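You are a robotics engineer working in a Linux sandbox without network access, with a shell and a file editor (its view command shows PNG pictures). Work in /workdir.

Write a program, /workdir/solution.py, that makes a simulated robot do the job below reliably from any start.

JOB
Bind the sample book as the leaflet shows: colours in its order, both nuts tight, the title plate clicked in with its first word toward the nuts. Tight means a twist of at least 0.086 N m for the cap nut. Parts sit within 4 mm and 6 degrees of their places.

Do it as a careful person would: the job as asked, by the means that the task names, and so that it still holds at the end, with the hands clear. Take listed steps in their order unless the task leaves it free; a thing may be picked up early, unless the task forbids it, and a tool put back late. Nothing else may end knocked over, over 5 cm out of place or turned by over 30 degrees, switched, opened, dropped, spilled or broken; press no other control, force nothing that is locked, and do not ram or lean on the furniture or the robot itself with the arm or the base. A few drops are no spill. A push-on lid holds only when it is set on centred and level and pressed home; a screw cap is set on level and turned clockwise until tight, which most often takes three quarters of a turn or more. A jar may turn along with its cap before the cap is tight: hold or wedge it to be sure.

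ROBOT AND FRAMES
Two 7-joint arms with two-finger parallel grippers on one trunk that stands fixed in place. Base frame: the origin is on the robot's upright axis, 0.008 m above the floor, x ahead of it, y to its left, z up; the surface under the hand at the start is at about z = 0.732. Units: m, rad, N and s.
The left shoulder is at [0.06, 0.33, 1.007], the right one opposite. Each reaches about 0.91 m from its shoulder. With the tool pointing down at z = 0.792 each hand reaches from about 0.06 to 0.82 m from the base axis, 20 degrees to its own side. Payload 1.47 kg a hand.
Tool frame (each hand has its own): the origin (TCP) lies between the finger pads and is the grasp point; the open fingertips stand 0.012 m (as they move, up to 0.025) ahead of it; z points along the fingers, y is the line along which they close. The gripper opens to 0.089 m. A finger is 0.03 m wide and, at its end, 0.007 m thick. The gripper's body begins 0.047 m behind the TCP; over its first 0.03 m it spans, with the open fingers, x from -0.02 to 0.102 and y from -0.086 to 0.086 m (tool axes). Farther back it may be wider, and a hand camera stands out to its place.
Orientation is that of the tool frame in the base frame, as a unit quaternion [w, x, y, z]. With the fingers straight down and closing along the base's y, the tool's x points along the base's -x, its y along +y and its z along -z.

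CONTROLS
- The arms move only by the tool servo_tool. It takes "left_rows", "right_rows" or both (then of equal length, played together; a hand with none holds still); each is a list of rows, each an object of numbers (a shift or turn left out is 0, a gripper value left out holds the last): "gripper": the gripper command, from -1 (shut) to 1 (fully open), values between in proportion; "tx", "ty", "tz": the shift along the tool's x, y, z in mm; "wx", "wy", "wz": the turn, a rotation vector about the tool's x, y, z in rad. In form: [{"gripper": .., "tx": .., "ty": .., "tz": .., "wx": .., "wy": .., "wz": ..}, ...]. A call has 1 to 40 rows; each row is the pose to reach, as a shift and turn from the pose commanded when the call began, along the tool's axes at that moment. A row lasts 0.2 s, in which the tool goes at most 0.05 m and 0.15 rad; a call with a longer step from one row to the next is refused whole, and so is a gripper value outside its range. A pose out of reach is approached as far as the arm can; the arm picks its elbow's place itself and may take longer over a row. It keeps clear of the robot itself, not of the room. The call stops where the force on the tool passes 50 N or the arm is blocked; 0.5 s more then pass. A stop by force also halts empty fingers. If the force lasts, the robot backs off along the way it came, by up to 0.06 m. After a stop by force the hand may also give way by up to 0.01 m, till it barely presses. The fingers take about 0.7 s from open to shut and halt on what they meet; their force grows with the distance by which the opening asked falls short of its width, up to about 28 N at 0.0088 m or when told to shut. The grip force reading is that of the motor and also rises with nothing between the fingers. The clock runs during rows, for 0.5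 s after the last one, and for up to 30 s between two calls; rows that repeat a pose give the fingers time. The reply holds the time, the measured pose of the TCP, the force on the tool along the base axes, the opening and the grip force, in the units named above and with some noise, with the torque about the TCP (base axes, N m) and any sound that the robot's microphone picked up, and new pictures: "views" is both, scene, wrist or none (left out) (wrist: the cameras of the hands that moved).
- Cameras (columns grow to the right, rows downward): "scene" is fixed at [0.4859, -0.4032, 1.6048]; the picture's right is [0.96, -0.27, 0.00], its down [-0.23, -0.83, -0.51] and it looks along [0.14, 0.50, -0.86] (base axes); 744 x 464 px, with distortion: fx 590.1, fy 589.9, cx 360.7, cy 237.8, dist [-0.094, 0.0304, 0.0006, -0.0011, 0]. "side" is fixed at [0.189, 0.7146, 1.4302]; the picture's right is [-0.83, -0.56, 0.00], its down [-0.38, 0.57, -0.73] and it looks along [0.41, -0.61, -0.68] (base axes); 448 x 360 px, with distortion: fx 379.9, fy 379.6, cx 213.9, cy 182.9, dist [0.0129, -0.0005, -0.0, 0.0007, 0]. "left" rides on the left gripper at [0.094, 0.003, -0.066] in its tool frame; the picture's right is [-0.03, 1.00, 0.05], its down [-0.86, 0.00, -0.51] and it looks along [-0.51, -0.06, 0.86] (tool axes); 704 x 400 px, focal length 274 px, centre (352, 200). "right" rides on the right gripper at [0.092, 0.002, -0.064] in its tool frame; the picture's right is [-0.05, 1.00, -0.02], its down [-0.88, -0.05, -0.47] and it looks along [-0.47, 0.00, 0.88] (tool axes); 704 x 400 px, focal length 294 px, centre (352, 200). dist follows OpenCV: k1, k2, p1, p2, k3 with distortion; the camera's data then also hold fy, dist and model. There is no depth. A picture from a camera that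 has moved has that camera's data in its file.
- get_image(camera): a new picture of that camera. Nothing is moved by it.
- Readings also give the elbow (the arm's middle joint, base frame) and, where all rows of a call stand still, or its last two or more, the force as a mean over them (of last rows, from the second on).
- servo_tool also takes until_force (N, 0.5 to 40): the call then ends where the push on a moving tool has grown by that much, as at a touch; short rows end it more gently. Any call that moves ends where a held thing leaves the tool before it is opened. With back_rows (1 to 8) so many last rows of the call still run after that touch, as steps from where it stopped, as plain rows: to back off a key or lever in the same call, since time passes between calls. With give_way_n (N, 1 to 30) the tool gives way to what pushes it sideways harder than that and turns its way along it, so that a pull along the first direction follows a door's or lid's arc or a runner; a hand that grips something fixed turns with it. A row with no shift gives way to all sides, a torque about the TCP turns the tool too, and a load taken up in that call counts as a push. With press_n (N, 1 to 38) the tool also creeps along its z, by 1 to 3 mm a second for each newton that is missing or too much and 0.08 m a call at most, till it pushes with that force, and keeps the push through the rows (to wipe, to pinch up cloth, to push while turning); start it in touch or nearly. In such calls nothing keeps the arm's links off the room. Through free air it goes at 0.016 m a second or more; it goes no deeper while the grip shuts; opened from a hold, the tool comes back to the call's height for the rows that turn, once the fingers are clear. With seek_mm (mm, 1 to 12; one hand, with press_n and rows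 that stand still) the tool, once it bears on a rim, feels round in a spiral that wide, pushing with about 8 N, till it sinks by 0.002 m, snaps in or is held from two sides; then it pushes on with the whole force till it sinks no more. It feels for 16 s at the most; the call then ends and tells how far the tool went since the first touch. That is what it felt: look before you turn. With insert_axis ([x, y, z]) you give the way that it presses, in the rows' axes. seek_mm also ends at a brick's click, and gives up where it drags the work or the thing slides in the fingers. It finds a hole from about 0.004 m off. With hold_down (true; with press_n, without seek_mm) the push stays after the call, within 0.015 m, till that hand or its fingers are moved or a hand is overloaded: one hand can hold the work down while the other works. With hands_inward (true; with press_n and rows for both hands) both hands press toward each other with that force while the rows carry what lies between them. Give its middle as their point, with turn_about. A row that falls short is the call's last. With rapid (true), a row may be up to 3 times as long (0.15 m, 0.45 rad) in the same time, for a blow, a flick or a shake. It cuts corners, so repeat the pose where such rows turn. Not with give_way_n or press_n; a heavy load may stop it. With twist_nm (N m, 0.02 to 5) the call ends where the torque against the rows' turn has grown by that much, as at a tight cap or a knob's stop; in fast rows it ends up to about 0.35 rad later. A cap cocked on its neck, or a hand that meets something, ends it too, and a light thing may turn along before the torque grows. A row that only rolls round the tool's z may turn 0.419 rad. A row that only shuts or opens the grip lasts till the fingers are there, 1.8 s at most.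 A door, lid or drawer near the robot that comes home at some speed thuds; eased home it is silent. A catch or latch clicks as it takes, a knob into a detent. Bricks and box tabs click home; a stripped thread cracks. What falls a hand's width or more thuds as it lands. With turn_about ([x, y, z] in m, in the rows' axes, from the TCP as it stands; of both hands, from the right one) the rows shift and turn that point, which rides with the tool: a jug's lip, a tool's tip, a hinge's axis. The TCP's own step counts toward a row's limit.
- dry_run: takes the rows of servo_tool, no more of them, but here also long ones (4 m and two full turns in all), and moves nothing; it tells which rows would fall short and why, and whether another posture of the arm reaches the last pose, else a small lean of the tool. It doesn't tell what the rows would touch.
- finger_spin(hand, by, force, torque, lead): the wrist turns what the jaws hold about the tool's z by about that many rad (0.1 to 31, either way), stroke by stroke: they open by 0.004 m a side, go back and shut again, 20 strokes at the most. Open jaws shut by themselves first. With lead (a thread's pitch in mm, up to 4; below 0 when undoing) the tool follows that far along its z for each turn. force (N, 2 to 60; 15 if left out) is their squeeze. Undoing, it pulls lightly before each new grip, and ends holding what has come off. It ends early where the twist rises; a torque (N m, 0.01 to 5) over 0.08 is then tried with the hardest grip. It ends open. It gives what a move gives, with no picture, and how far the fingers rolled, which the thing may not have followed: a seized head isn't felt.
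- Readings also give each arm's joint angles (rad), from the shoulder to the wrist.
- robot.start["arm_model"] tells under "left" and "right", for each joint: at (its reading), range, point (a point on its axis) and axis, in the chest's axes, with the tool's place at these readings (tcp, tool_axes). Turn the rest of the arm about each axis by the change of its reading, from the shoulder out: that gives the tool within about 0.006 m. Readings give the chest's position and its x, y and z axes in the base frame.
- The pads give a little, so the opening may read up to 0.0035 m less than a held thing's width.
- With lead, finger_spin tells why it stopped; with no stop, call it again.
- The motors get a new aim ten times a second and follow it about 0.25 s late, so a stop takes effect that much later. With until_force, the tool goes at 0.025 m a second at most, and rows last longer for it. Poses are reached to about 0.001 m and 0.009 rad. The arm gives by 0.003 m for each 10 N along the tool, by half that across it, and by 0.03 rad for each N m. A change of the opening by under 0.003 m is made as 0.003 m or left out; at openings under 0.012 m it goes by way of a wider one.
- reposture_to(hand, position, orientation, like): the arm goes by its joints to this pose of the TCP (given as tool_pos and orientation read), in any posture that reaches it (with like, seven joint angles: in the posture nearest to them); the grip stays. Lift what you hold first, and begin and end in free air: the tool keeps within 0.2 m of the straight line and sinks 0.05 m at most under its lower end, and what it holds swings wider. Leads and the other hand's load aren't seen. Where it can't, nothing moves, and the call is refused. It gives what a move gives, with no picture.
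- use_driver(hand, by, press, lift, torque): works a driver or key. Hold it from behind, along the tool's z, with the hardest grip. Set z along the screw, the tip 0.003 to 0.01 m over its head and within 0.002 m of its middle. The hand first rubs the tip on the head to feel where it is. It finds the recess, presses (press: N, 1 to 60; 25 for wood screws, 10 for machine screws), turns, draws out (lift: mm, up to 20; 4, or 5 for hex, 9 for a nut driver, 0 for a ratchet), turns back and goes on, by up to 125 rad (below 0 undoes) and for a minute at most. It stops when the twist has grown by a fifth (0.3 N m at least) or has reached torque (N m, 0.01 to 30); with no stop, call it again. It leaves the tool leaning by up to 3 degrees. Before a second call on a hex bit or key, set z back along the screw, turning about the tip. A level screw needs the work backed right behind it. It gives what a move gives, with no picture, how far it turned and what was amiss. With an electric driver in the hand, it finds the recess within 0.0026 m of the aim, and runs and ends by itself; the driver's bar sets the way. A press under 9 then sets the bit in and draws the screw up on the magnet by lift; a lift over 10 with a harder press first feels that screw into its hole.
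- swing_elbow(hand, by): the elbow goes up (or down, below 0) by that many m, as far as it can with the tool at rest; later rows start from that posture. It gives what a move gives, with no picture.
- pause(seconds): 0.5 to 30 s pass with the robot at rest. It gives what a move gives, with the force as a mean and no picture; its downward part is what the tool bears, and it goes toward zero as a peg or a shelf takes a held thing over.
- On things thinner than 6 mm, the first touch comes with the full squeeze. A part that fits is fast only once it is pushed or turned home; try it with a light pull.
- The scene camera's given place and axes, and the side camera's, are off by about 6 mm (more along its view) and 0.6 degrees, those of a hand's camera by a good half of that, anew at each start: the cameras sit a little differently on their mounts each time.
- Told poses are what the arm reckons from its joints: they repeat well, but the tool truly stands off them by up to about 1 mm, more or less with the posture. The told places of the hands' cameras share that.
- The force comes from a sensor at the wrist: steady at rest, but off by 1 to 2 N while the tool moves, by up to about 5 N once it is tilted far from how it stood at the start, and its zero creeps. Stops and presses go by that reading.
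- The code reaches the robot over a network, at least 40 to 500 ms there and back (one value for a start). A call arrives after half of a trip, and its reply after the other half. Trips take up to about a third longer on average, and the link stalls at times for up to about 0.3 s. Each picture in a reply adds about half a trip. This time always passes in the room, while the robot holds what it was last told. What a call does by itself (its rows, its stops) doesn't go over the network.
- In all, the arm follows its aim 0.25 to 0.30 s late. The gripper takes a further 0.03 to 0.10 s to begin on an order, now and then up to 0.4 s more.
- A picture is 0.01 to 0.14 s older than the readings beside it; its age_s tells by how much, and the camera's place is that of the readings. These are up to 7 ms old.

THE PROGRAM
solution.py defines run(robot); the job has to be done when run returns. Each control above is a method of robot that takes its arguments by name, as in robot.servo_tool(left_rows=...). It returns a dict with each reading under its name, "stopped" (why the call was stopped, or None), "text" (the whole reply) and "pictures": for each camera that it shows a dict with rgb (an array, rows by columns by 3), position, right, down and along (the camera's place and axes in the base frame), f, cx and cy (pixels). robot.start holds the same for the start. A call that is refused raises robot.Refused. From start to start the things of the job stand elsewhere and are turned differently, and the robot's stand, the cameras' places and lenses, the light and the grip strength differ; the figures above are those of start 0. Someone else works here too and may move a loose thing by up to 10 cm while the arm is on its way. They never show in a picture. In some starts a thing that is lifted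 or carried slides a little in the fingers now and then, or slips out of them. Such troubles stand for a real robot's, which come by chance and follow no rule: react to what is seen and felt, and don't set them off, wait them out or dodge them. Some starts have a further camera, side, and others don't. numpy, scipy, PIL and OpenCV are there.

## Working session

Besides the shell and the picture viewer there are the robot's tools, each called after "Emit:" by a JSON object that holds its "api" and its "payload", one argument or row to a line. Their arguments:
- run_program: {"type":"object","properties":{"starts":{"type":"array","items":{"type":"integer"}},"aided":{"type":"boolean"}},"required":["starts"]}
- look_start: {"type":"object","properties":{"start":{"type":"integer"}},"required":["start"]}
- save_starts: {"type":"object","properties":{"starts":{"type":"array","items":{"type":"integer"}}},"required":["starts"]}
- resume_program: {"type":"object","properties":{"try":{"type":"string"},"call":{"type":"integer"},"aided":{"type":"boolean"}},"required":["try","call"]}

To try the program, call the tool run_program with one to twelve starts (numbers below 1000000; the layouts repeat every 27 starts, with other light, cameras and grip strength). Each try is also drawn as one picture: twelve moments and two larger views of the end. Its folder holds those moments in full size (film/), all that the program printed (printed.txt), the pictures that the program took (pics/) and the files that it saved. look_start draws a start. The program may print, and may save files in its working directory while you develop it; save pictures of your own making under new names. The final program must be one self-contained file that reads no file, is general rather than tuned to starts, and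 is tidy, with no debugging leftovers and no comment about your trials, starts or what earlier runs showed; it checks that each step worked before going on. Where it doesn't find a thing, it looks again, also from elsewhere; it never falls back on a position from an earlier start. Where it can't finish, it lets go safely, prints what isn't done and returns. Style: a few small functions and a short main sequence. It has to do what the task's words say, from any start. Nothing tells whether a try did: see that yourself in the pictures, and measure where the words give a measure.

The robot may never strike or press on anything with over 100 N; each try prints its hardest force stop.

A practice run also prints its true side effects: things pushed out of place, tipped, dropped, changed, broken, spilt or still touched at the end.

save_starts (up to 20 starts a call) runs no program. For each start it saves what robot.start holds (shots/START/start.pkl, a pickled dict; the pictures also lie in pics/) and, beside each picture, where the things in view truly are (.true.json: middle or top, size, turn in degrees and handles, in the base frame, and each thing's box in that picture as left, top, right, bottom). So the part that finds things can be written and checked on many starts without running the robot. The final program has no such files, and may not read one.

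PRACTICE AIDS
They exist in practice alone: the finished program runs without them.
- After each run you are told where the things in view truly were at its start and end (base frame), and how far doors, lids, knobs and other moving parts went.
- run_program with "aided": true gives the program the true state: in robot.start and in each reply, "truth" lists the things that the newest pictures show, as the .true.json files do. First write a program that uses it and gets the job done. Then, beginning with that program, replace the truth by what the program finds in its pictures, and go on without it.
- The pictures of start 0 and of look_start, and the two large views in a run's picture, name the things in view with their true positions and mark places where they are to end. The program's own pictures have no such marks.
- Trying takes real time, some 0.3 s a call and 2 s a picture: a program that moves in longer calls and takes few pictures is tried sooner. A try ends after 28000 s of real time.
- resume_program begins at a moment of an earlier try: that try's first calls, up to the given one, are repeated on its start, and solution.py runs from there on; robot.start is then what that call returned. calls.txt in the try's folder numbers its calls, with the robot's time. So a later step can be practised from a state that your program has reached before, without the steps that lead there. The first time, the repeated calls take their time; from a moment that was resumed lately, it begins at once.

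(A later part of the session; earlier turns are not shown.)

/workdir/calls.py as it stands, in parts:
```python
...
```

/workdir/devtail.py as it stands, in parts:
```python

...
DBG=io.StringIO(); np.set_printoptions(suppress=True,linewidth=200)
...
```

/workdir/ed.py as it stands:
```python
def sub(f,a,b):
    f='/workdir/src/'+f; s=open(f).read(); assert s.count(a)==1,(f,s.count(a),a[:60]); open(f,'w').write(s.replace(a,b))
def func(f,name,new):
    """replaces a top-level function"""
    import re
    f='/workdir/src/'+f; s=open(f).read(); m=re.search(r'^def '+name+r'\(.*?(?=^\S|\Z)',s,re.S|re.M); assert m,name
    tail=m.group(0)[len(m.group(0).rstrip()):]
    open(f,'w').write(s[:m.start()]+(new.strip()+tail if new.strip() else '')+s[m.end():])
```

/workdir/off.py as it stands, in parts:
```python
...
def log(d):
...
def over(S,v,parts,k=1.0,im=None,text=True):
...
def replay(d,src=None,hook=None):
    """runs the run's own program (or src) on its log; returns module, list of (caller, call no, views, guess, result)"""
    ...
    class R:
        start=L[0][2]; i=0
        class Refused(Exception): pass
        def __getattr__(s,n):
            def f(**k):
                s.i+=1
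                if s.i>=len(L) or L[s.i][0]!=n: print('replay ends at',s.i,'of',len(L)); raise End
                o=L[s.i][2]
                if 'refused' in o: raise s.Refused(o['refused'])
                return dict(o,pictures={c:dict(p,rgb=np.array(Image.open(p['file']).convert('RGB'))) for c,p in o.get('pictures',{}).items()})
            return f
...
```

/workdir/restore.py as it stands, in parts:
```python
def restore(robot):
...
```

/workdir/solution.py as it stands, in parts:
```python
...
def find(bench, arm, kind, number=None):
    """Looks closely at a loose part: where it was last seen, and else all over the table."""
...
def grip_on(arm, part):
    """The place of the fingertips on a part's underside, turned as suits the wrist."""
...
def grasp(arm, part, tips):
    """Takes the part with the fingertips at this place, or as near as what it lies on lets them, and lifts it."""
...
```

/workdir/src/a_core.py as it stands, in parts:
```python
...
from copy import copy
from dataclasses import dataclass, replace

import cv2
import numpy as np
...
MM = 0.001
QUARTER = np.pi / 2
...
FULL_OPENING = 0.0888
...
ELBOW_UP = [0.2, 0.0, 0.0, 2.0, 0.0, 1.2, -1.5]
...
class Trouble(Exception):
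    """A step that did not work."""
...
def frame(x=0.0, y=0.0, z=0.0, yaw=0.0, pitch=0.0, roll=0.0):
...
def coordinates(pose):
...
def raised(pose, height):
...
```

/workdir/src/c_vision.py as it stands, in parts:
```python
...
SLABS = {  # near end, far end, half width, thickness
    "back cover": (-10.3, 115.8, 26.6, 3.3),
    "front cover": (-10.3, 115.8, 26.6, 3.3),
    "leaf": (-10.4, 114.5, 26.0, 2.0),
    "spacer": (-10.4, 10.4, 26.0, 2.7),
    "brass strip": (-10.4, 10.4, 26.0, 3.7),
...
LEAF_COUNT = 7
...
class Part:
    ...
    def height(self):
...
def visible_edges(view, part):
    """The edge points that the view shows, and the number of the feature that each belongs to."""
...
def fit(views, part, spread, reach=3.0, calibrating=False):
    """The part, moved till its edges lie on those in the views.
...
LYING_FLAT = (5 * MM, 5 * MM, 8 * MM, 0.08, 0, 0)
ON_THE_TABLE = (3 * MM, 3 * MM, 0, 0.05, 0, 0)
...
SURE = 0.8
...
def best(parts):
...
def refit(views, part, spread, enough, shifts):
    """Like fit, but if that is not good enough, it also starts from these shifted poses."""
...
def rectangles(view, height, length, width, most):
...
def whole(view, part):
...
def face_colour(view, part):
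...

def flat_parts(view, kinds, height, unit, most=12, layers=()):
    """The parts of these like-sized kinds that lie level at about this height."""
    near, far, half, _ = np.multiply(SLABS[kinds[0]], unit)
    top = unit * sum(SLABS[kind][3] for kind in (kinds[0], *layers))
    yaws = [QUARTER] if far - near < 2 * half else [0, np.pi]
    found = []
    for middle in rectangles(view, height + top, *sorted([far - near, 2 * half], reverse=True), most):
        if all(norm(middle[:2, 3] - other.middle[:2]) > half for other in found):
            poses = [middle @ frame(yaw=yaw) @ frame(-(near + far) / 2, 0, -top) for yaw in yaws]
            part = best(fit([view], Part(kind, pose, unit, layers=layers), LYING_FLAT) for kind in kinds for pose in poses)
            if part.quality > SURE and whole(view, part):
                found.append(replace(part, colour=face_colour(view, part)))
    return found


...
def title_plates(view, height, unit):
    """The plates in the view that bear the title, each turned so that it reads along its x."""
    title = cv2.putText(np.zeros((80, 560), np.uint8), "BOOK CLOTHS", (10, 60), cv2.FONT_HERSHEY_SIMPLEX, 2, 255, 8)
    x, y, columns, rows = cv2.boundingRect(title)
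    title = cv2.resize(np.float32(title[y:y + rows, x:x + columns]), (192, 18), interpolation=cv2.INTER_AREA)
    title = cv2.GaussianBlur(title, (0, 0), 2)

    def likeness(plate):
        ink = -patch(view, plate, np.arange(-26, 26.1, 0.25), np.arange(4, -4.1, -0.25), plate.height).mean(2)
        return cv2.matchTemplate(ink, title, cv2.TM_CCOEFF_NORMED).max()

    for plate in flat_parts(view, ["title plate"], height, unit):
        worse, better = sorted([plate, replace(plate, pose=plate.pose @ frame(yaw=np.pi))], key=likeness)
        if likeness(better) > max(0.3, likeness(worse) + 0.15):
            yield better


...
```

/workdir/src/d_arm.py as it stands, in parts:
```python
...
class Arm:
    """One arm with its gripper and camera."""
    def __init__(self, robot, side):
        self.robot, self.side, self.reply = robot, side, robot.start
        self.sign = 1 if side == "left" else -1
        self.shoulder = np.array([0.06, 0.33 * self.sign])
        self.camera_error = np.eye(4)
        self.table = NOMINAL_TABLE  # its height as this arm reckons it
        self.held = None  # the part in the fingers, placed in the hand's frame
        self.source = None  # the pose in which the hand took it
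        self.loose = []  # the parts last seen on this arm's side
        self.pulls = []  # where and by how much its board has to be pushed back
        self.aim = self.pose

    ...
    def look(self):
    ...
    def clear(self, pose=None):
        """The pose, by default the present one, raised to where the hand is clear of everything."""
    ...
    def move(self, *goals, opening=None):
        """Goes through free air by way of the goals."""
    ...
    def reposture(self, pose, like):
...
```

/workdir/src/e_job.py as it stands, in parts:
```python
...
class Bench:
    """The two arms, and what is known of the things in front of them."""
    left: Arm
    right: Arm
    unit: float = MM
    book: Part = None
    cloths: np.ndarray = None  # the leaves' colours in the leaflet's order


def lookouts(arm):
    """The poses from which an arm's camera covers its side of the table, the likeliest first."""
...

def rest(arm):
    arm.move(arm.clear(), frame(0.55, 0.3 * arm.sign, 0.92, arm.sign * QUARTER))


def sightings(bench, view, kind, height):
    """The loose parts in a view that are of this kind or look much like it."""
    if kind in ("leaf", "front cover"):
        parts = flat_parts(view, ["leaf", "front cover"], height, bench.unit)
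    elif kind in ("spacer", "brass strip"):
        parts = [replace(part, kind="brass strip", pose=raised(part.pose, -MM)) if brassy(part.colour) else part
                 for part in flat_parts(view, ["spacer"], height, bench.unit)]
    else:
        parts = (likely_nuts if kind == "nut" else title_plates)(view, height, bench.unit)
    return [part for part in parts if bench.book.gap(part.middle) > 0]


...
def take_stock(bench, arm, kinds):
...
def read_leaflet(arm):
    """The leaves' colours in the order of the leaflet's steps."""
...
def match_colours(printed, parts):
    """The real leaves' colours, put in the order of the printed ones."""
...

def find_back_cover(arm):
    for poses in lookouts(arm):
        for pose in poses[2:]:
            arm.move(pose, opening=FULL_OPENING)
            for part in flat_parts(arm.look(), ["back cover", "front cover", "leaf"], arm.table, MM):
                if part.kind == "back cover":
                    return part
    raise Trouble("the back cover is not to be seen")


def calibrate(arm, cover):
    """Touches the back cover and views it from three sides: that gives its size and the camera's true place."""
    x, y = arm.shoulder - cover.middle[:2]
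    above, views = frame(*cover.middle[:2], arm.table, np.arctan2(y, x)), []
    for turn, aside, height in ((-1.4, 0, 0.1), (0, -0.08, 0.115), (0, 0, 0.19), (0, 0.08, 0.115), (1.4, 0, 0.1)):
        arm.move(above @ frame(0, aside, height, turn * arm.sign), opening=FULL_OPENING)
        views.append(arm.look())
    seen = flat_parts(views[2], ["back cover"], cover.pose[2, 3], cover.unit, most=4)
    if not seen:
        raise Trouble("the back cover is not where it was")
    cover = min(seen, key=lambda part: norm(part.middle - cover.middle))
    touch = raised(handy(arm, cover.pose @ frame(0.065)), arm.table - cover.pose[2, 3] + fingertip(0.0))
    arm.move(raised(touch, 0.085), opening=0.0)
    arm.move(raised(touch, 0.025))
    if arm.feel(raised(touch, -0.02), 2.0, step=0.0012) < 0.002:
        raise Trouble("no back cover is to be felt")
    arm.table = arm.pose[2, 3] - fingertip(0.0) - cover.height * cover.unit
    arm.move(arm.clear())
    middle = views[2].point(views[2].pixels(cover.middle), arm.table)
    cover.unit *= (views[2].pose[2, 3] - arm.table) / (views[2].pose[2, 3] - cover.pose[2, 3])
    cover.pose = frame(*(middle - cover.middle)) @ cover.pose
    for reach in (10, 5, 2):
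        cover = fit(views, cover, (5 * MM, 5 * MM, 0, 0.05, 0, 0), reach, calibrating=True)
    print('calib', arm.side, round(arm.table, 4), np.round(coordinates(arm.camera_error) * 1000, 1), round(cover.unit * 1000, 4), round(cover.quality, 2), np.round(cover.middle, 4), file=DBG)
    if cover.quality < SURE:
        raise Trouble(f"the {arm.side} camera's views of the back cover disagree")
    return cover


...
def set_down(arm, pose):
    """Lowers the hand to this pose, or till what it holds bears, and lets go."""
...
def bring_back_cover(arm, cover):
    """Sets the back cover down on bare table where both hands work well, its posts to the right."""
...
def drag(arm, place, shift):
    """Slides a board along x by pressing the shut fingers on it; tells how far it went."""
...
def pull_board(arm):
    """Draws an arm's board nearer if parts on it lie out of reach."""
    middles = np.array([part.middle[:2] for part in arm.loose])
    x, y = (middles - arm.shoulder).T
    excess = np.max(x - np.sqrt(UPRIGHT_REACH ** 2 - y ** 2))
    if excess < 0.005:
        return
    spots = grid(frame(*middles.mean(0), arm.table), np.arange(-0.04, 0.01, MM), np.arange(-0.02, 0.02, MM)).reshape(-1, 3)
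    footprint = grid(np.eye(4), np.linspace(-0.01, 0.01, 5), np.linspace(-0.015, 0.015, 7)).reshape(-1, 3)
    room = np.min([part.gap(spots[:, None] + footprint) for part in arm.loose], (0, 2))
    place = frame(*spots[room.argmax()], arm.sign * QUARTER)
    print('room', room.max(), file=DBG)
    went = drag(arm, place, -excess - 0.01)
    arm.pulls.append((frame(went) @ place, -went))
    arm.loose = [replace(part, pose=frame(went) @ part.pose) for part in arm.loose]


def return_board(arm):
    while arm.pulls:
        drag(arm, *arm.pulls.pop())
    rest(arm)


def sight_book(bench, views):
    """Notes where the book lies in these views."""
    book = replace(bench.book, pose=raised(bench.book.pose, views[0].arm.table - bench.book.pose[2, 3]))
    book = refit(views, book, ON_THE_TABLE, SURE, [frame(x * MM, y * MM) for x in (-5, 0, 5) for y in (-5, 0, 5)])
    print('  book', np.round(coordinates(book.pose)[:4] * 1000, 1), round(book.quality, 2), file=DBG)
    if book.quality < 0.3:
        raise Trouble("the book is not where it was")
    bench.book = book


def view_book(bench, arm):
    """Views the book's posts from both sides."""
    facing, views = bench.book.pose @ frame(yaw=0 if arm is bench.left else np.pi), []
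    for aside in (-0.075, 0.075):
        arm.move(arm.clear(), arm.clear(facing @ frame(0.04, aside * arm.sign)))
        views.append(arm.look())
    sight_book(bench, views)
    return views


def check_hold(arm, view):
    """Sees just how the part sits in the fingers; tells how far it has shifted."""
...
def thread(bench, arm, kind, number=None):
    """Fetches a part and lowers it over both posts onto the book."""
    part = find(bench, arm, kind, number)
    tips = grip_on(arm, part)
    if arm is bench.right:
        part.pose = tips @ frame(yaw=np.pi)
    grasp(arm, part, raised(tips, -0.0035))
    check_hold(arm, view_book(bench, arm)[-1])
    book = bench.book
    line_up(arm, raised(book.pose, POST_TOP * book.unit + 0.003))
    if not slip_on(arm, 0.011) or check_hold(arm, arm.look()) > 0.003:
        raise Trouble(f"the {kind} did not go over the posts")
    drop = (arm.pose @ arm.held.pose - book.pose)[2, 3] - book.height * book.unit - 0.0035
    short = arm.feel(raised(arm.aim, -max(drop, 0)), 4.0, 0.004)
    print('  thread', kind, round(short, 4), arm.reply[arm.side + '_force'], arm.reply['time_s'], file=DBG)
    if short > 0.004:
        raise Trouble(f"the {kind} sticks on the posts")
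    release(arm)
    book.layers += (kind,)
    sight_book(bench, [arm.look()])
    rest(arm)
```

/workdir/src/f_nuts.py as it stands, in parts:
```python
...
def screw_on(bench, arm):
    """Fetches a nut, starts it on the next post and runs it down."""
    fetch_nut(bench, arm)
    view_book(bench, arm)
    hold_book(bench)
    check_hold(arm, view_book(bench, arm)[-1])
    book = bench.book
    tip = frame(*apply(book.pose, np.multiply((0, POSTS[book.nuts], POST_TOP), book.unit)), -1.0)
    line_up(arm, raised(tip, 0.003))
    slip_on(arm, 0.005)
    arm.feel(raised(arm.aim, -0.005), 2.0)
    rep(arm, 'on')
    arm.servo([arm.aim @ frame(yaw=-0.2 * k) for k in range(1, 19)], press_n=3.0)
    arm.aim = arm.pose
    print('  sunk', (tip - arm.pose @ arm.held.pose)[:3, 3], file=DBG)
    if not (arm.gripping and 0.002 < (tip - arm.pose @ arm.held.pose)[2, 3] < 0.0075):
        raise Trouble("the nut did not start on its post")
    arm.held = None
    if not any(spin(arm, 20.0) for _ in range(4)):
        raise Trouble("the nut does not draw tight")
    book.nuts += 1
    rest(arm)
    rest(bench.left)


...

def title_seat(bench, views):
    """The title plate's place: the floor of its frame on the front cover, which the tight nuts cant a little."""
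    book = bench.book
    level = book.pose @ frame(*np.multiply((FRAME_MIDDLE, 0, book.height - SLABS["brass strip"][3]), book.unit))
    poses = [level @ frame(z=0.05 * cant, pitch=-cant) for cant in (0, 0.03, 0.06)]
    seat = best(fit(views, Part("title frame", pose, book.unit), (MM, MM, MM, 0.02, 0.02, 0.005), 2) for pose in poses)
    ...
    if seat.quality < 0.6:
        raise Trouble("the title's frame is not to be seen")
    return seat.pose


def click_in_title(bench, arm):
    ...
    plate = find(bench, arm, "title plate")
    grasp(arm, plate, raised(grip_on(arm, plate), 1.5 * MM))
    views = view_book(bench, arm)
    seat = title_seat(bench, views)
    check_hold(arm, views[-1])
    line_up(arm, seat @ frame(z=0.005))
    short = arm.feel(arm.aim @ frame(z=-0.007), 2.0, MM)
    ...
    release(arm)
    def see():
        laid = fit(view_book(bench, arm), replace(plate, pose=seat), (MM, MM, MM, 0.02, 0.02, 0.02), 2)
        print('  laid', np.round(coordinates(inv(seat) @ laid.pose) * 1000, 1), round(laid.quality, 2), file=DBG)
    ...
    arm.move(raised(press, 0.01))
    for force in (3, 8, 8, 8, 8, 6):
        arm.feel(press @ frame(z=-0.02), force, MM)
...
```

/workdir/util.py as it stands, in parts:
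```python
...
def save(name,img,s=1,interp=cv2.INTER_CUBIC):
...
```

View /workdir/runs/025_start1/film.png

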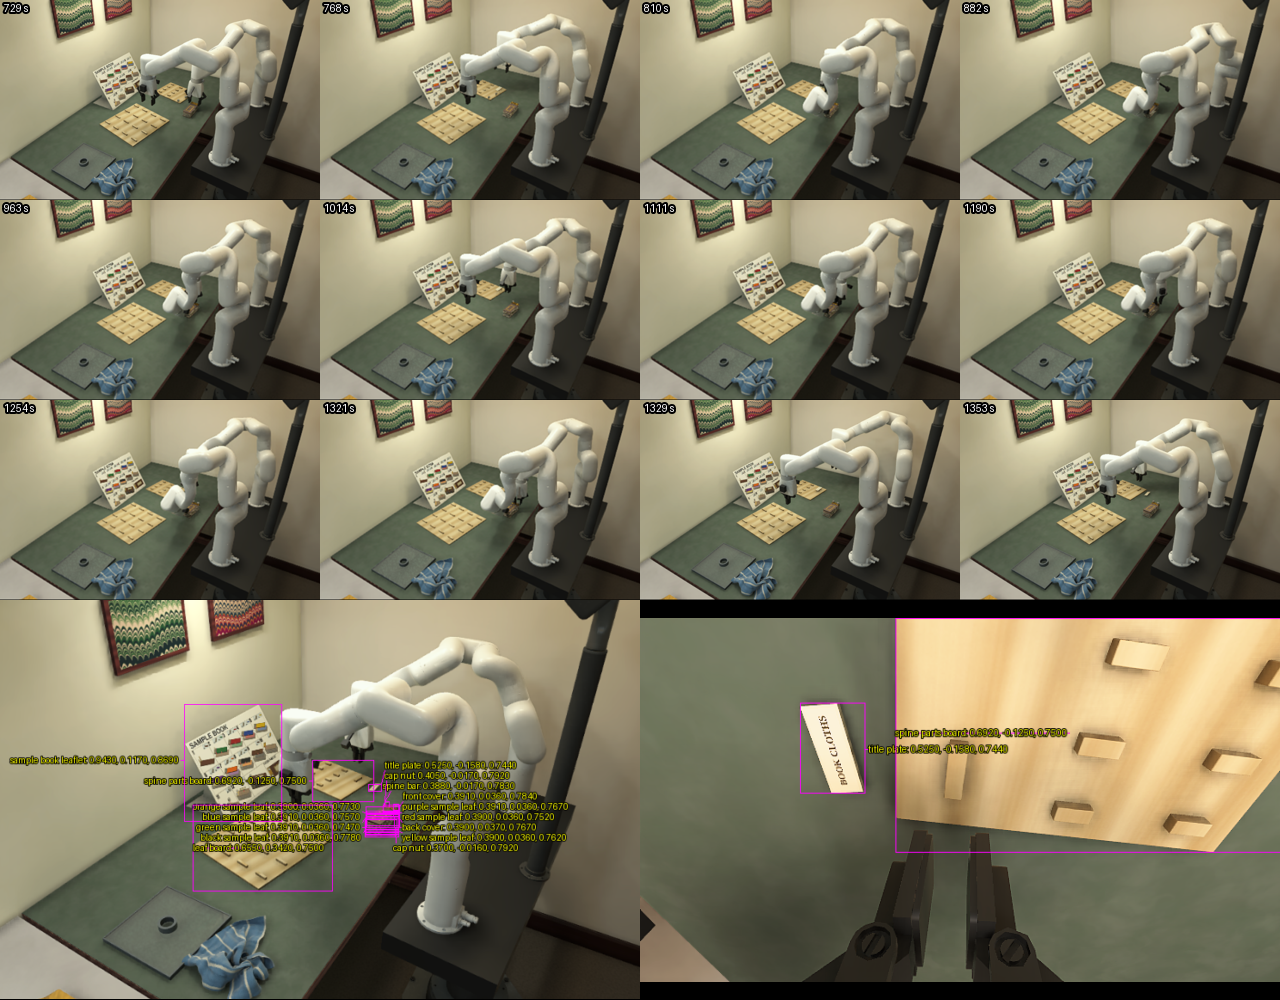

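```bash
cd /workdir && cat > src/g_main.py <<'E'


# ---------------------------------------------------------------- the job

def study_leaflet(bench, arm):
    bench.right.reposture(frame(0.58, -0.3, 0.97, -QUARTER), ELBOW_UP)
    bench.printed = read_leaflet(arm)


def lay_out_back_cover(bench, arm):
    bench.book = bring_back_cover(arm, calibrate(arm, find_back_cover(arm)))
    bench.unit, bench.right.table = bench.book.unit, arm.table


def gather_leaves(bench, arm):
    take_stock(bench, arm, ["leaf"] * LEAF_COUNT + ["front cover"])
    bench.cloths = match_colours(bench.printed, arm.loose)
    pull_board(arm)


def gather_spacers(bench, arm):
    bench.book = calibrate(arm, bench.book)
    take_stock(bench, arm, ["spacer"] * LEAF_COUNT + ["brass strip"])
    pull_board(arm)


def withdraw(arm):
    """Puts back whatever the hand still holds, and takes it clear."""
    for _ in range(3):
        try:
            if arm.held and arm.gripping:
                set_down(arm, arm.source)
            arm.held = None
            return rest(arm)
        except (Trouble, arm.robot.Refused) as trouble:
            print(f"withdrawing: {trouble}")


def attempt(bench, name, step, arm, *details):
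    """Tries a step a few times; tells whether it worked."""
    for _ in range(4):
        print('==', name, arm.reply['time_s'], len(arm.robot.log), file=DBG)
        try:
            step(bench, arm, *details)
            return True
        except (Trouble, arm.robot.Refused) as trouble:
            print(f"{name}: {trouble}")
            print(f"!! {name}: {trouble}", len(arm.robot.log), file=DBG)
        finally:
            withdraw(bench.right)
            withdraw(bench.left)
    return False


def plan(left, right):
    steps = [("reading the leaflet", study_leaflet, left), ("back cover", lay_out_back_cover, left),
             ("finding the leaves", gather_leaves, left), ("finding the spacers", gather_spacers, right)]
    for number in range(LEAF_COUNT):
        steps += [(f"leaf {number + 1}", thread, left, "leaf", number), (f"spacer {number + 1}", thread, right, "spacer")]
    return steps + [("front cover", thread, left, "front cover"), ("brass strip", thread, right, "brass strip"),
                    ("pushing back the leaves' board", return_board, left), ("pushing back the spacers' board", return_board, right),
                    ("first nut", screw_on, right), ("second nut", screw_on, right), ("tightening the nuts", tighten, right),
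                    ("title plate", click_in_title, right)]


def run(robot):
    bench = Bench(Arm(robot, "left"), Arm(robot, "right"))
    steps = plan(bench.left, bench.right)
    while steps and attempt(bench, *steps[0]):
        steps.pop(0)
    undone = [name for name, step, *details in steps if not (step is return_board and attempt(bench, name, step, *details))]
    print("Not done: " + ", ".join(undone) if undone else "The book is bound.")
E
python - <<'E'
from ed import *
func('e_job.py','return_board','''
def return_board(bench, arm):
    if arm.pull:
        drag(arm, *arm.pull)
''')
sub('e_job.py','arm.pulls.append((frame(went) @ place, -went))','arm.pull = frame(went) @ place, -went')
sub('d_arm.py','self.pulls = []','self.pull = None')
func('e_job.py','rest','''
def rest(arm):
    pose = frame(0.55, 0.3 * arm.sign, 0.92, arm.sign * QUARTER)
    if not np.allclose(arm.aim, pose):
        arm.move(arm.clear(), pose)
''')
sub('e_job.py','''    cloths: np.ndarray = None  # the leaves' colours in the leaflet's order
''','''    printed: np.ndarray = None  # the leaves' colours as the leaflet shows them
    cloths: np.ndarray = None  # the real leaves' colours in that order
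''')
sub('e_job.py','''    book.layers += (kind,)
    sight_book(bench, [arm.look()])
    rest(arm)
''','''    book = replace(book, layers=(*book.layers, kind))
    bench.book = sight_book(book, [arm.look()]) or locate_book(arm, book)[0]
''')
func('e_job.py','sight_book','''
def sight_book(book, views):
    """The book as it lies in these views, or None if it is not about where it was."""
    book = replace(book, pose=raised(book.pose, views[0].arm.table - book.pose[2, 3]))
    book = refit(views, book, ON_THE_TABLE, SURE, [frame(x * MM, y * MM) for x in (-5, 0, 5) for y in (-5, 0, 5)])
    print('  book', len(views), np.round(coordinates(book.pose)[:4] * 1000, 1), round(book.quality, 2), file=DBG)
    return book if book.quality > 0.55 else None


def locate_book(arm, book):
    """Views the book's posts from both sides, after a search if it has moved; gives the book and the views."""
    for place in chain([book], back_covers(arm, book)):
        facing, views = place.pose @ frame(yaw=0 if arm.side == "left" else np.pi), []
        for aside in (-0.075, 0.075):
            arm.move(arm.clear(), arm.clear(facing @ frame(0.04, aside * arm.sign)))
            views.append(arm.look())
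        found = sight_book(place, views)
        if found:
            return found, views
    raise Trouble("the book is not to be seen")
''')
func('e_job.py','view_book','''
def view_book(bench, arm):
    bench.book, views = locate_book(arm, bench.book)
    return views
''')
func('e_job.py','find_back_cover','''
def back_covers(arm, book):
    """Searches round the place where the book was, and yields what looks like it."""
    for x, y in ((0, 0), (0.06, 0.06), (0, -0.06)):
        arm.move(arm.clear(), frame(*book.middle[:2] + (x, y + 0.03 * arm.sign), arm.table + 0.21, arm.sign * QUARTER))
        yield from flat_parts(arm.look(), [book], 0.5)


def find_back_cover(arm):
    kinds = [Part(kind, frame(z=arm.table), MM) for kind in ("back cover", "front cover", "leaf")]
    for poses in lookouts(arm):
        for pose in poses[2:] + [poses[-1] @ frame(pitch=0.25)] + poses[:2]:
            arm.move(pose, opening=FULL_OPENING)
            for part in flat_parts(arm.look(), kinds):
                if part.kind == "back cover":
                    return part
    raise Trouble("the back cover is not to be seen")
''')
func('c_vision.py','flat_parts','''
def flat_parts(view, models, enough=SURE):
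    """The parts that are like one of these like-sized models and lie level at about their height."""
    near, far, half, _ = np.multiply(SLABS[models[0].kind], models[0].unit)
    top, found = models[0].height * models[0].unit, []
    for middle in rectangles(view, models[0].pose[2, 3] + top, *sorted([far - near, 2 * half], reverse=True), 12):
        if all(norm(middle[:2, 3] - other.middle[:2]) > half for other in found):
            yaws = [QUARTER] if far - near < 2 * half else [0, np.pi]
            poses = [middle @ frame(yaw=yaw) @ frame(-(near + far) / 2, 0, -top) for yaw in yaws]
            part = best(fit([view], replace(model, pose=pose), LYING_FLAT) for model in models for pose in poses)
            if part.quality > enough and whole(view, part):
                found.append(replace(part, colour=face_colour(view, part)))
    return found
''')
sub('c_vision.py','flat_parts(view, ["title plate"], height, unit)','flat_parts(view, [Part("title plate", frame(z=height), unit)])')
sub('e_job.py','flat_parts(view, ["leaf", "front cover"], height, bench.unit)','flat_parts(view, [Part(name, frame(z=height), bench.unit) for name in ("leaf", "front cover")])')
sub('e_job.py','flat_parts(view, ["spacer"], height, bench.unit)','flat_parts(view, [Part("spacer", frame(z=height), bench.unit)])')
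sub('e_job.py','flat_parts(views[2], ["back cover"], cover.pose[2, 3], cover.unit, most=4)','flat_parts(views[2], [cover])')
sub('a_core.py','from dataclasses import dataclass, replace\n','from dataclasses import dataclass, replace\nfrom itertools import chain\n')
sub('f_nuts.py','''    book.nuts += 1
    rest(arm)
    rest(bench.left)
''','''    book.nuts += 1
''')
sub('f_nuts.py','''    rest(arm)
    rest(bench.left)
''','')
sub('f_nuts.py','''    see()
    rest(arm)
''','    see()\n')
E
cat > t2.py <<'E'

def run(robot):
    bench,left,right=restore(robot); left.aim=left.pose; right.aim=right.pose
    bench.book.pose=frame(0.388,-0.017,0.7414,1.52); bench.book.nuts=2
    attempt(bench,'title',click_in_title,right)
E
cat src/*.py restore.py t2.py devtail.py > solution.py; python -c "import solution"
```

```text
(no output)
```

Emit:
{"api": "resume_program", "payload": {
  "try": "024_start1",
  "call": 571,
  "aided": true
}}

```text
start 1: the program ran to its end; ended at 1402 s after 47 calls; force stops 0; side effects: none; picture: runs/026_start1/film.png
truly, at the start (base frame, m): back cover middle [0.58, 0.079, 0.767], turned 142.0 degrees; green sample leaf middle [0.684, 0.254, 0.761], turned 75.0 degrees; spacer middle [0.701, -0.055, 0.76], turned -81.0 degrees; red sample leaf middle [0.548, 0.443, 0.761], turned 61.0 degrees; spacer middle [0.699, -0.103, 0.76], turned -100.0 degrees; blue sample leaf middle [0.708, 0.418, 0.761], turned -93.0 degrees; spacer middle [0.696, -0.147, 0.76], turned -101.0 degrees; yellow sample leaf middle [0.603, 0.263, 0.761], turned -112.0 degrees; spacer middle [0.681, -0.202, 0.76], turned -107.0 degrees; purple sample leaf middle [0.625, 0.429, 0.761], turned 70.0 degrees; spacer middle [0.785, -0.061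, 0.76], turned -96.0 degrees; orange sample leaf middle [0.781, 0.409, 0.761], turned -98.0 degrees; spacer middle [0.781, -0.106, 0.76], turned -65.0 degrees; black sample leaf middle [0.53, 0.273, 0.761], turned 62.0 degrees; spacer middle [0.771, -0.156, 0.76], turned 95.0 degrees; front cover middle [0.766, 0.248, 0.761], turned -106.0 degrees
truly, at the end (base frame, m): back cover middle [0.391, 0.038, 0.767], turned 87.0 degrees; green sample leaf middle [0.391, 0.037, 0.747], turned 86.0 degrees; red sample leaf middle [0.391, 0.037, 0.752], turned 87.0 degrees; blue sample leaf middle [0.391, 0.037, 0.757], turned 86.0 degrees; yellow sample leaf middle [0.391, 0.037, 0.762], turned 87.0 degrees; purple sample leaf middle [0.391, 0.037, 0.767], turned 86.0 degrees; orange sample leaf middle [0.391, 0.037, 0.773], turned 87.0 degrees; black sample leaf middle [0.391, 0.037, 0.778], turned 87.0 degrees; front cover middle [0.391, 0.037, 0.784], turned 87.0 degrees; spine bar middle [0.388, -0.016, 0.783], turned -93.0 degrees; cap nut middle [0.405, -0.016, 0.792], turned 77.0 degrees; cap nut middle [0.37, -0.015, 0.792], turned -17.0 degrees; title plate middle [0.392, 0.051, 0.789], turned 87.0 degrees; leaf board middle [0.655, 0.342, 0.75], turned -97.0 degrees; spine parts board middle [0.692, -0.125, 0.75], turned -97.0 degrees; sample book leaflet middle [0.943, 0.117, 0.869], turned -86.0 degrees
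```

```bash
cd /workdir && cut -c1-200 $(ls -d runs/* | tail -1)/dbg.txt
```

```text
== title 1329.3 1
survey right [('ti', np.float32(0.99))]
found title plate None [ 0.6039 -0.1653  0.7578] 88.0 0.98
  grasp [  -0.4   -0.7  -26.1 3141.4   -2.7    5.7] -0.0004 22.6 [0.4, -0.4, 0.4]
  book 2 [ 387.7  -17.   741.4 1521.9] 0.75
  seat [ -0.1  -0.2   3.5   0.4 -55.1  -0. ] 0.99
  held [    0.2     0.2   -26.2 -3139.1     6.4     0.9] 0.91
   settle [-0.5 -0.4  1.3 -0.2  3.4 -4.8]
   settle [ 0.2  0.6  0.1 -1.6  1.9 -6.1]
   settle [ 0.6 -0.   0.6  4.   1.9 -6.3]
   settle [-0.4 -0.3 -0.6 -1.5  4.8 -0.5]
  held [    0.6     0.2   -26.6 -3137.2     8.4     1.3] 0.97
laid 0.0012 [391.2, 48.1, 811.8, -1620.3, 56.6, 1.4] [0.7, 0.0, 0.8] -0.01 0.0232 21.9 stopped in row 7 (right hand): the force on the tool changed by as much as was asked; the commanded pose now lies
  book 2 [ 387.5  -16.1  741.4 1515.9] 0.77
  laid [ 0.6  0.2 -0.1 -2.  -0.2 -0.7] 0.0
[('front cover', [0.391, 0.037, 0.784], [0.777, 0.791], 4)]
press 0.0019 [391.7, 48.4, 815.5, -1617.4, 58.1, 2.9] [0.3, -0.3, 1.3] -0.02 0.0 20.5 stopped in row 11 (right hand): the force on the tool changed by as much as was asked; the commanded pose now lies
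press 0.0019 [391.7, 48.6, 815.5, -1617.4, 58.1, 2.9] [0.2, -0.4, 1.9] -0.01 0.0 21.5 stopped in row 7 (right hand): the force on the tool changed by as much as was asked; the commanded pose now lies 
press 0.0018 [391.8, 48.8, 815.4, -1617.4, 58.1, 2.9] [0.2, -0.6, 1.9] -0.01 0.0 22.1 stopped in row 7 (right hand): the force on the tool changed by as much as was asked; the commanded pose now lies 
press 0.0020 [390.8, 48.3, 815.6, -1617.3, 58.1, 5.7] [0.4, -0.3, 1.9] -0.02 0.0 21.8 stopped in row 7 (right hand): the force on the tool changed by as much as was asked; the commanded pose now lies 
press 0.0019 [391.3, 49.0, 815.5, -1617.4, 58.1, 2.9] [0.0, -0.8, 2.0] -0.01 0.0 22.1 stopped in row 6 (right hand): the force on the tool changed by as much as was asked; the commanded pose now lies 
press 0.0020 [391.1, 49.0, 815.6, -1620.4, 53.7, -1.3] [0.0, -0.5, 1.9] -0.01 0.0 21.3 stopped in row 5 (right hand): the force on the tool changed by as much as was asked; the commanded pose now lies
  book 2 [ 387.6  -16.   741.4 1515.4] 0.76
  laid [ 1.2 -0.1 -0.1  3.6  0.5  0.4] 0.0
[('front cover', [0.391, 0.037, 0.784], [0.777, 0.791], 4)]
```

```bash
cd /workdir && python - <<'E'
from off import *
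L=log('runs/026_start1')
for i,(n,k,o) in enumerate(L):
    if 'heard' in o.get('text',''): print(i,n,o['text'][o['text'].index('heard'):][:100])
S,F=replay('runs/026_start1')
f=F[-1]; print(f[0],f[4].quality,[len(S.visible_edges(v,f[4])[0]) for v in f[2]])
save('a',tile([over(S,v,[f[4]]) for v in f[2]],2),0.9)
E
python calls.py runs/026_start1 24 36
```

```text
24 servo r 1368.3 7 {'until_force': 2.0} [0.3912, 0.0481, 0.8118] [0.7, 0.0, 0.8] 0.0232 21.9 stopped in row 7 (right hand): the force on the tool changed 
25 servo r 1370.0 2  [0.3911, 0.048, 0.8117] [0.0, -0.1, 0.2] 0.0324 0.0  
26 servo r 1371.4 4  [0.3909, 0.0477, 0.8562] [0.5, -0.1, 0.3] 0.0324 0.0  
27 servo r 1373.4 7  [0.4607, -0.0608, 0.8559] [0.5, -0.1, 0.2] 0.0324 0.1  
28 get_image right
29 servo r 1375.5 7  [0.3111, -0.0539, 0.8553] [0.5, -0.1, 0.0] 0.0324 0.0  
30 get_image right
31 get_image right
32 servo r 1378.0 6  [0.3916, 0.048, 0.856] [0.3, -0.3, 0.3] 0.0 20.8  
33 servo r 1379.2 3  [0.3909, 0.048, 0.8231] [0.3, -0.3, 0.2] 0.0 20.7  
34 servo r 1382.0 30 {'until_force': 3} [0.3917, 0.0484, 0.8155] [0.3, -0.3, 1.3] 0.0 20.5 stopped in row 11 (right hand): the force on the tool change 
35 servo r 1383.9 22 {'until_force': 8} [0.3917, 0.0486, 0.8155] [0.2, -0.4, 1.9] 0.0 21.5 stopped in row 7 (right hand): the force on the tool changed Traceback (most recent call last):
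  File "<stdin>", line 5, in <module>
  File "/workdir/off.py", line 72, in replay
    try: getattr(S,'_run',S.run)(r)
         ~~~~~~~~~~~~~~~~~~~~~~~^^^
  File "/workdir/runs/026_start1/solution.py", line 1224, in run
    attempt(bench,'title',click_in_title,right)
    ~~~~~~~^^^^^^^^^^^^^^^^^^^^^^^^^^^^^^^^^^^^
  File "/workdir/runs/026_start1/solution.py", line 1163, in attempt
    print('==', name, arm.reply['time_s'], len(arm.robot.log), file=DBG)
                                           ~~~^^^^^^^^^^^^^^^
TypeError: object of type 'function' has no len()
```

View /workdir/v/a.png

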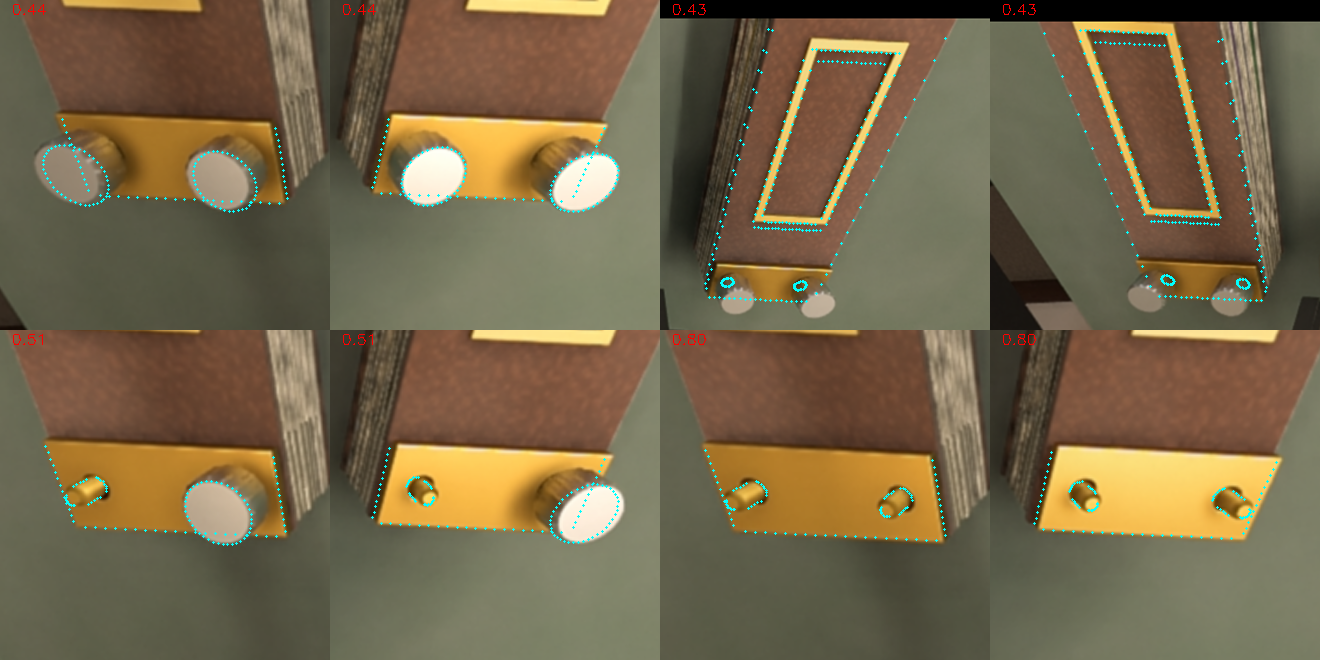

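```bash
cd /workdir && sed -i 's/        start=L\[0\]\[2\]; i=0/        start=L[0][2]; i=0; log=property(lambda s:[0]*(s.i+1))/' off.py && python - <<'E'
from off import *
S,F=replay('runs/026_start1')
f=F[-1]; print(f[0],f[4].quality,[len(S.visible_edges(v,f[4])[0]) for v in f[2]])
save('a',tile([over(S,v,[f[4]]) for v in f[2]],2),0.9)
E
```

```text
see click_in_title attempt run replay 0.0 [15, 21]
```

View /workdir/v/a.png

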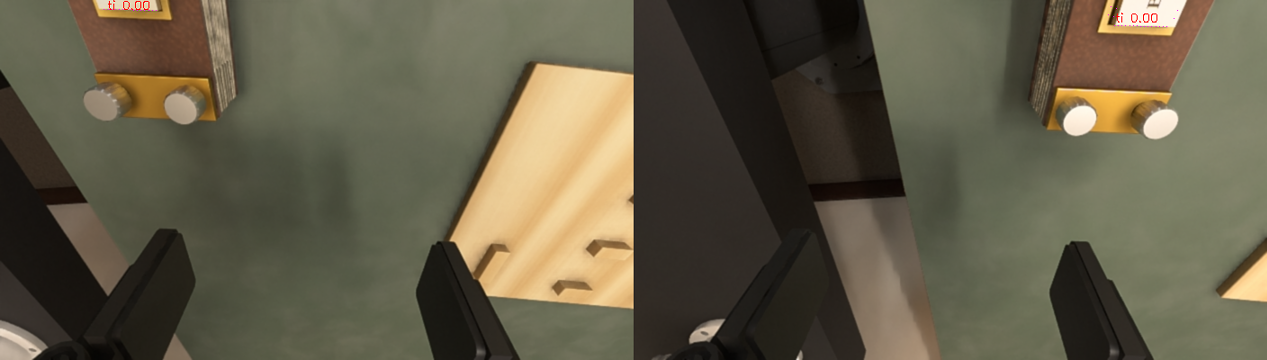

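```bash
cd /workdir && python - <<'E'
from ed import *
sub('f_nuts.py','def title_seat(bench, views):','def title_seat(bench, arm):')
sub('f_nuts.py','''    book = bench.book
    level =''','''    book = bench.book
    views = views_from_both_sides(arm, book.pose @ frame(0.035, yaw=np.pi))
    level =''')
sub('f_nuts.py','    return seat.pose\n','    return seat.pose, views\n')
sub('f_nuts.py','''    views = view_book(bench, arm)
    seat = title_seat(bench, views)
    check_hold(arm, views[-1])
''','''    check_hold(arm, view_book(bench, arm)[-1])
    seat, _ = title_seat(bench, arm)
''')
sub('f_nuts.py','''        laid = fit(view_book(bench, arm), replace''','''        seat, views = title_seat(bench, arm)
        laid = fit(views, replace''')
sub('f_nuts.py','(3, 8, 8, 8, 8, 6)','(12, 16, 20, 25, 30, 38)')
sub('e_job.py','''        facing, views = place.pose @ frame(yaw=0 if arm.side == "left" else np.pi), []
        for aside in (-0.075, 0.075):
            arm.move(arm.clear(), arm.clear(facing @ frame(0.04, aside * arm.sign)))
            views.append(arm.look())
''','''        views = views_from_both_sides(arm, place.pose @ frame(0.04 * arm.sign, yaw=0 if arm.side == "left" else np.pi))
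''')
sub('e_job.py','def locate_book(','''def views_from_both_sides(arm, pose):
    views = []
    for aside in (-0.075, 0.075):
        arm.move(arm.clear(), arm.clear(pose @ frame(0, aside * arm.sign)))
        views.append(arm.look())
    return views


def locate_book(''')
E
cat src/*.py restore.py t2.py devtail.py > solution.py; python -c "import solution"
```

```text
(no output)
```

Emit:
{"api": "resume_program", "payload": {
  "try": "024_start1",
  "call": 571,
  "aided": true
}}

```text
start 1: the program ran to its end; ended at 1508 s after 96 calls; force stops 0; side effects: none; picture: runs/027_start1/film.png
truly, at the start (base frame, m): back cover middle [0.58, 0.079, 0.767], turned 142.0 degrees; green sample leaf middle [0.684, 0.254, 0.761], turned 75.0 degrees; spacer middle [0.701, -0.055, 0.76], turned -81.0 degrees; red sample leaf middle [0.548, 0.443, 0.761], turned 61.0 degrees; spacer middle [0.699, -0.103, 0.76], turned -100.0 degrees; blue sample leaf middle [0.708, 0.418, 0.761], turned -93.0 degrees; spacer middle [0.696, -0.147, 0.76], turned -101.0 degrees; yellow sample leaf middle [0.603, 0.263, 0.761], turned -112.0 degrees; spacer middle [0.681, -0.202, 0.76], turned -107.0 degrees; purple sample leaf middle [0.625, 0.429, 0.761], turned 70.0 degrees; spacer middle [0.785, -0.061, 0.76], turned -96.0 degrees; orange sample leaf middle [0.781, 0.409, 0.761], turned -98.0 degrees; spacer middle [0.781, -0.106, 0.76], turned -65.0 degrees; black sample leaf middle [0.53, 0.273, 0.761], turned 62.0 degrees; spacer middle [0.771, -0.156, 0.76], turned 95.0 degrees; front cover middle [0.766, 0.248, 0.761], turned -106.0 degrees
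truly, at the end (base frame, m): back cover middle [0.39, 0.037, 0.767], turned 87.0 degrees; green sample leaf middle [0.391, 0.036, 0.747], turned 87.0 degrees; red sample leaf middle [0.39, 0.036, 0.752], turned 88.0 degrees; blue sample leaf middle [0.391, 0.036, 0.757], turned 87.0 degrees; yellow sample leaf middle [0.39, 0.036, 0.762], turned 87.0 degrees; purple sample leaf middle [0.391, 0.036, 0.767], turned 87.0 degrees; orange sample leaf middle [0.39, 0.036, 0.773], turned 87.0 degrees; black sample leaf middle [0.391, 0.036, 0.778], turned 87.0 degrees; front cover middle [0.391, 0.036, 0.784], turned 87.0 degrees; spine bar middle [0.388, -0.017, 0.783], turned -93.0 degrees; cap nut middle [0.405, -0.017, 0.792], turned 77.0 degrees; cap nut middle [0.37, -0.016, 0.792], turned -17.0 degrees; title plate middle [0.35, -0.033, 0.743], turned 104.0 degrees; leaf board middle [0.655, 0.342, 0.75], turned -97.0 degrees; spine parts board middle [0.692, -0.125, 0.75], turned -97.0 degrees; sample book leaflet middle [0.943, 0.117, 0.869], turned -86.0 degrees
title: the right arm fell short (stopped in row 5 (right hand): the held thing left the tool; the commanded pose is now the measured one)
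title: no title plate is to be seen
title: no title plate is to be seen
title: no title plate is to be seen
```

```bash
cd /workdir && grep -v settle $(ls -d runs/* | tail -1)/dbg.txt | sed 's/stopped in row.*the command.*got//' | cut -c1-400
```

```text
== title 1329.3 1
survey right [('ti', np.float32(0.99))]
found title plate None [ 0.6037 -0.1655  0.7574] 88.0 0.98
  grasp [  -0.2   -1.   -26.7 3141.    -1.3    7.1] -0.0004 22.3 [0.6, 0.0, 0.4]
  book 2 [ 387.6  -17.1  741.4 1521.5] 0.74
  held [    0.7     0.2   -26.7 -3139.2     9.6     0.9] 0.93
!! title: the right arm fell short (stopped in row 5 (right hand): the held thing left the tool; the commanded pose is now the measured one) 20
== title 1362.2 22
survey right []
survey right []
survey right []
!! title: no title plate is to be seen 46
== title 1411.7 47
survey right []
survey right []
survey right []
!! title: no title plate is to be seen 71
== title 1459.5 72
survey right []
survey right []
survey right []
!! title: no title plate is to be seen 96
```

```bash
cd /workdir && python calls.py runs/027_start1 13 20 | cut -c1-120; cat > t3.py <<'E'

def run(robot):
    left, right = Arm(robot, "left"), Arm(robot, "right"); a=right
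    bench = Bench(left, right); b=[t for t in robot.start['truth'] if t['name']=='back cover'][0]
    a.table=b['foot_top_z'][0]; bench.unit=b['size'][0]/127; bench.book=Part('back cover',frame(),MM)
    right.reposture(frame(0.58, -0.3, 0.97, -QUARTER), ELBOW_UP)
    for ends,h in ((0,1.5),(0,-3),(1,1.5),(0,1.5),(0,2.5)):
        SLABS['title plate']=(-30.0, 30.0, 11.7, 4.5)
        p=find(bench,a,'title plate'); p.pose[2,3]=a.table+(0.0175 if p.pose[2,3]-a.table>0.012 else 0.008 if p.pose[2,3]-a.table>0.004 else 0)
        if ends: SLABS['title plate']=(-11.7, 11.7, 30, 4.5); p.pose=p.pose@frame(yaw=QUARTER)
        try:
            grasp(a,p,raised(grip_on(a,p),h*MM)); g=a.aim
            for k in range(4):
                for j in range(2): a.move(frame(0.08)@g,frame(-0.07,-0.03)@g@frame(yaw=0.3),g)
                check_hold(a,a.look())
            set_down(a,a.source); print(ends,h,'ok')
        except Trouble as e:
            print(ends,h,str(e)[40:80],len(robot.log)); a.held=None
E
cat src/*.py t3.py devtail.py > solution.py
```

```text
13 servo r 1351.4 2  [0.6045, -0.1657, 0.7841] [0.6, 0.0, 0.4] 0.0232 22.3  
14 servo r 1353.0 5  [0.6041, -0.1656, 0.8566] [0.5, -0.2, 0.0] 0.0232 21.9  
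15 servo r 1355.2 8  [0.4611, -0.0606, 0.8559] [0.3, -0.2, 0.2] 0.0232 22.4  
16 get_image right
17 servo r 1357.3 7  [0.3115, -0.0532, 0.8551] [0.5, -0.4, 0.2] 0.0232 21.9  
18 get_image right
19 servo r 1359.2 8  [0.4046, -0.0126, 0.8553] [0.2, -0.2, 0.0] 0.0144 0.0 stopped in row 5 (right hand): the held thing
```

Emit:
{"api": "run_program", "payload": {
  "starts": [1,3],
  "aided": true
}}

```text
start 1: the program ran to its end; ended at 164 s after 89 calls; force stops 0; side effects: book spine board is still touched; picture: runs/028_start1/film.png
truly, at the start (base frame, m): back cover middle [0.58, 0.079, 0.767], turned 142.0 degrees; green sample leaf middle [0.684, 0.254, 0.761], turned 75.0 degrees; spacer middle [0.701, -0.055, 0.76], turned -81.0 degrees; red sample leaf middle [0.548, 0.443, 0.761], turned 61.0 degrees; spacer middle [0.699, -0.103, 0.76], turned -100.0 degrees; blue sample leaf middle [0.708, 0.418, 0.761], turned -93.0 degrees; spacer middle [0.696, -0.147, 0.76], turned -101.0 degrees; yellow sample leaf middle [0.603, 0.263, 0.761], turned -112.0 degrees; spacer middle [0.681, -0.202, 0.76], turned -107.0 degrees; purple sample leaf middle [0.625, 0.429, 0.761], turned 70.0 degrees; spacer middle [0.785, -0.061, 0.76], turned -96.0 degrees; orange sample leaf middle [0.781, 0.409, 0.761], turned -98.0 degrees; spacer middle [0.781, -0.106, 0.76], turned -65.0 degrees; black sample leaf middle [0.53, 0.273, 0.761], turned 62.0 degrees; spacer middle [0.771, -0.156, 0.76], turned 95.0 degrees; front cover middle [0.766, 0.248, 0.761], turned -106.0 degrees
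truly, at the end (base frame, m): back cover middle [0.58, 0.079, 0.767], turned 142.0 degrees; green sample leaf middle [0.684, 0.254, 0.761], turned 75.0 degrees; spacer middle [0.701, -0.055, 0.76], turned -81.0 degrees; red sample leaf middle [0.548, 0.443, 0.761], turned 61.0 degrees; spacer middle [0.699, -0.103, 0.76], turned -100.0 degrees; blue sample leaf middle [0.708, 0.418, 0.761], turned -93.0 degrees; spacer middle [0.696, -0.147, 0.76], turned -101.0 degrees; yellow sample leaf middle [0.603, 0.263, 0.761], turned -112.0 degrees; spacer middle [0.681, -0.202, 0.76], turned -107.0 degrees; purple sample leaf middle [0.625, 0.429, 0.761], turned 70.0 degrees; spacer middle [0.785, -0.061, 0.76], turned -96.0 degrees; orange sample leaf middle [0.781, 0.409, 0.761], turned -98.0 degrees; spacer middle [0.781, -0.106, 0.76], turned -65.0 degrees; black sample leaf middle [0.53, 0.273, 0.761], turned 62.0 degrees; spacer middle [0.771, -0.156, 0.76], turned 95.0 degrees; front cover middle [0.766, 0.248, 0.761], turned -106.0 degrees
0 1.5  9 (right hand): the held thing left the 24
0 -3 le plate 36
1 1.5 ok
0 1.5 le plate 78
0 2.5 le plate 90

start 3: the program ran to its end; ended at 118 s after 66 calls; force stops 0; side effects: none; picture: runs/028_start3/film.png
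truly, at the start (base frame, m): back cover middle [0.661, 0.093, 0.757], turned 95.0 degrees; green sample leaf middle [0.625, 0.44, 0.75], turned 90.0 degrees; spacer middle [0.7, -0.046, 0.75], turned -86.0 degrees; red sample leaf middle [0.696, 0.448, 0.75], turned 91.0 degrees; spacer middle [0.682, -0.093, 0.75], turned 64.0 degrees; blue sample leaf middle [0.561, 0.29, 0.75], turned 95.0 degrees; spacer middle [0.676, -0.143, 0.75], turned 73.0 degrees; yellow sample leaf middle [0.71, 0.298, 0.75], turned 94.0 degrees; spacer middle [0.748, -0.217, 0.75], turned 108.0 degrees; purple sample leaf middle [0.638, 0.292, 0.75], turned 101.0 degrees; spacer middle [0.782, -0.065, 0.75], turned 89.0 degrees; orange sample leaf middle [0.547, 0.438, 0.75], turned 86.0 degrees; spacer middle [0.763, -0.112, 0.75], turned 109.0 degrees; black sample leaf middle [0.781, 0.307, 0.75], turned 99.0 degrees; spacer middle [0.755, -0.163, 0.75], turned -101.0 degrees; front cover middle [0.767, 0.452, 0.751], turned -87.0 degrees
truly, at the end (base frame, m): back cover middle [0.661, 0.093, 0.757], turned 95.0 degrees; green sample leaf middle [0.625, 0.44, 0.75], turned 90.0 degrees; spacer middle [0.7, -0.046, 0.75], turned -86.0 degrees; red sample leaf middle [0.696, 0.448, 0.75], turned 91.0 degrees; spacer middle [0.682, -0.093, 0.75], turned 64.0 degrees; blue sample leaf middle [0.561, 0.29, 0.75], turned 95.0 degrees; spacer middle [0.676, -0.143, 0.75], turned 73.0 degrees; yellow sample leaf middle [0.71, 0.298, 0.75], turned 94.0 degrees; spacer middle [0.748, -0.216, 0.75], turned 108.0 degrees; purple sample leaf middle [0.638, 0.292, 0.75], turned 101.0 degrees; spacer middle [0.782, -0.065, 0.75], turned 89.0 degrees; orange sample leaf middle [0.547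, 0.438, 0.75], turned 86.0 degrees; spacer middle [0.763, -0.112, 0.75], turned 109.0 degrees; black sample leaf middle [0.781, 0.307, 0.75], turned 99.0 degrees; spacer middle [0.755, -0.163, 0.75], turned -101.0 degrees; front cover middle [0.767, 0.452, 0.751], turned -87.0 degrees
0 1.5 le plate 14
0 -3 le plate 26
1 1.5 s 43
Trouble('no title plate is to be seen') [('run', 1208), ('find', 775)]
```

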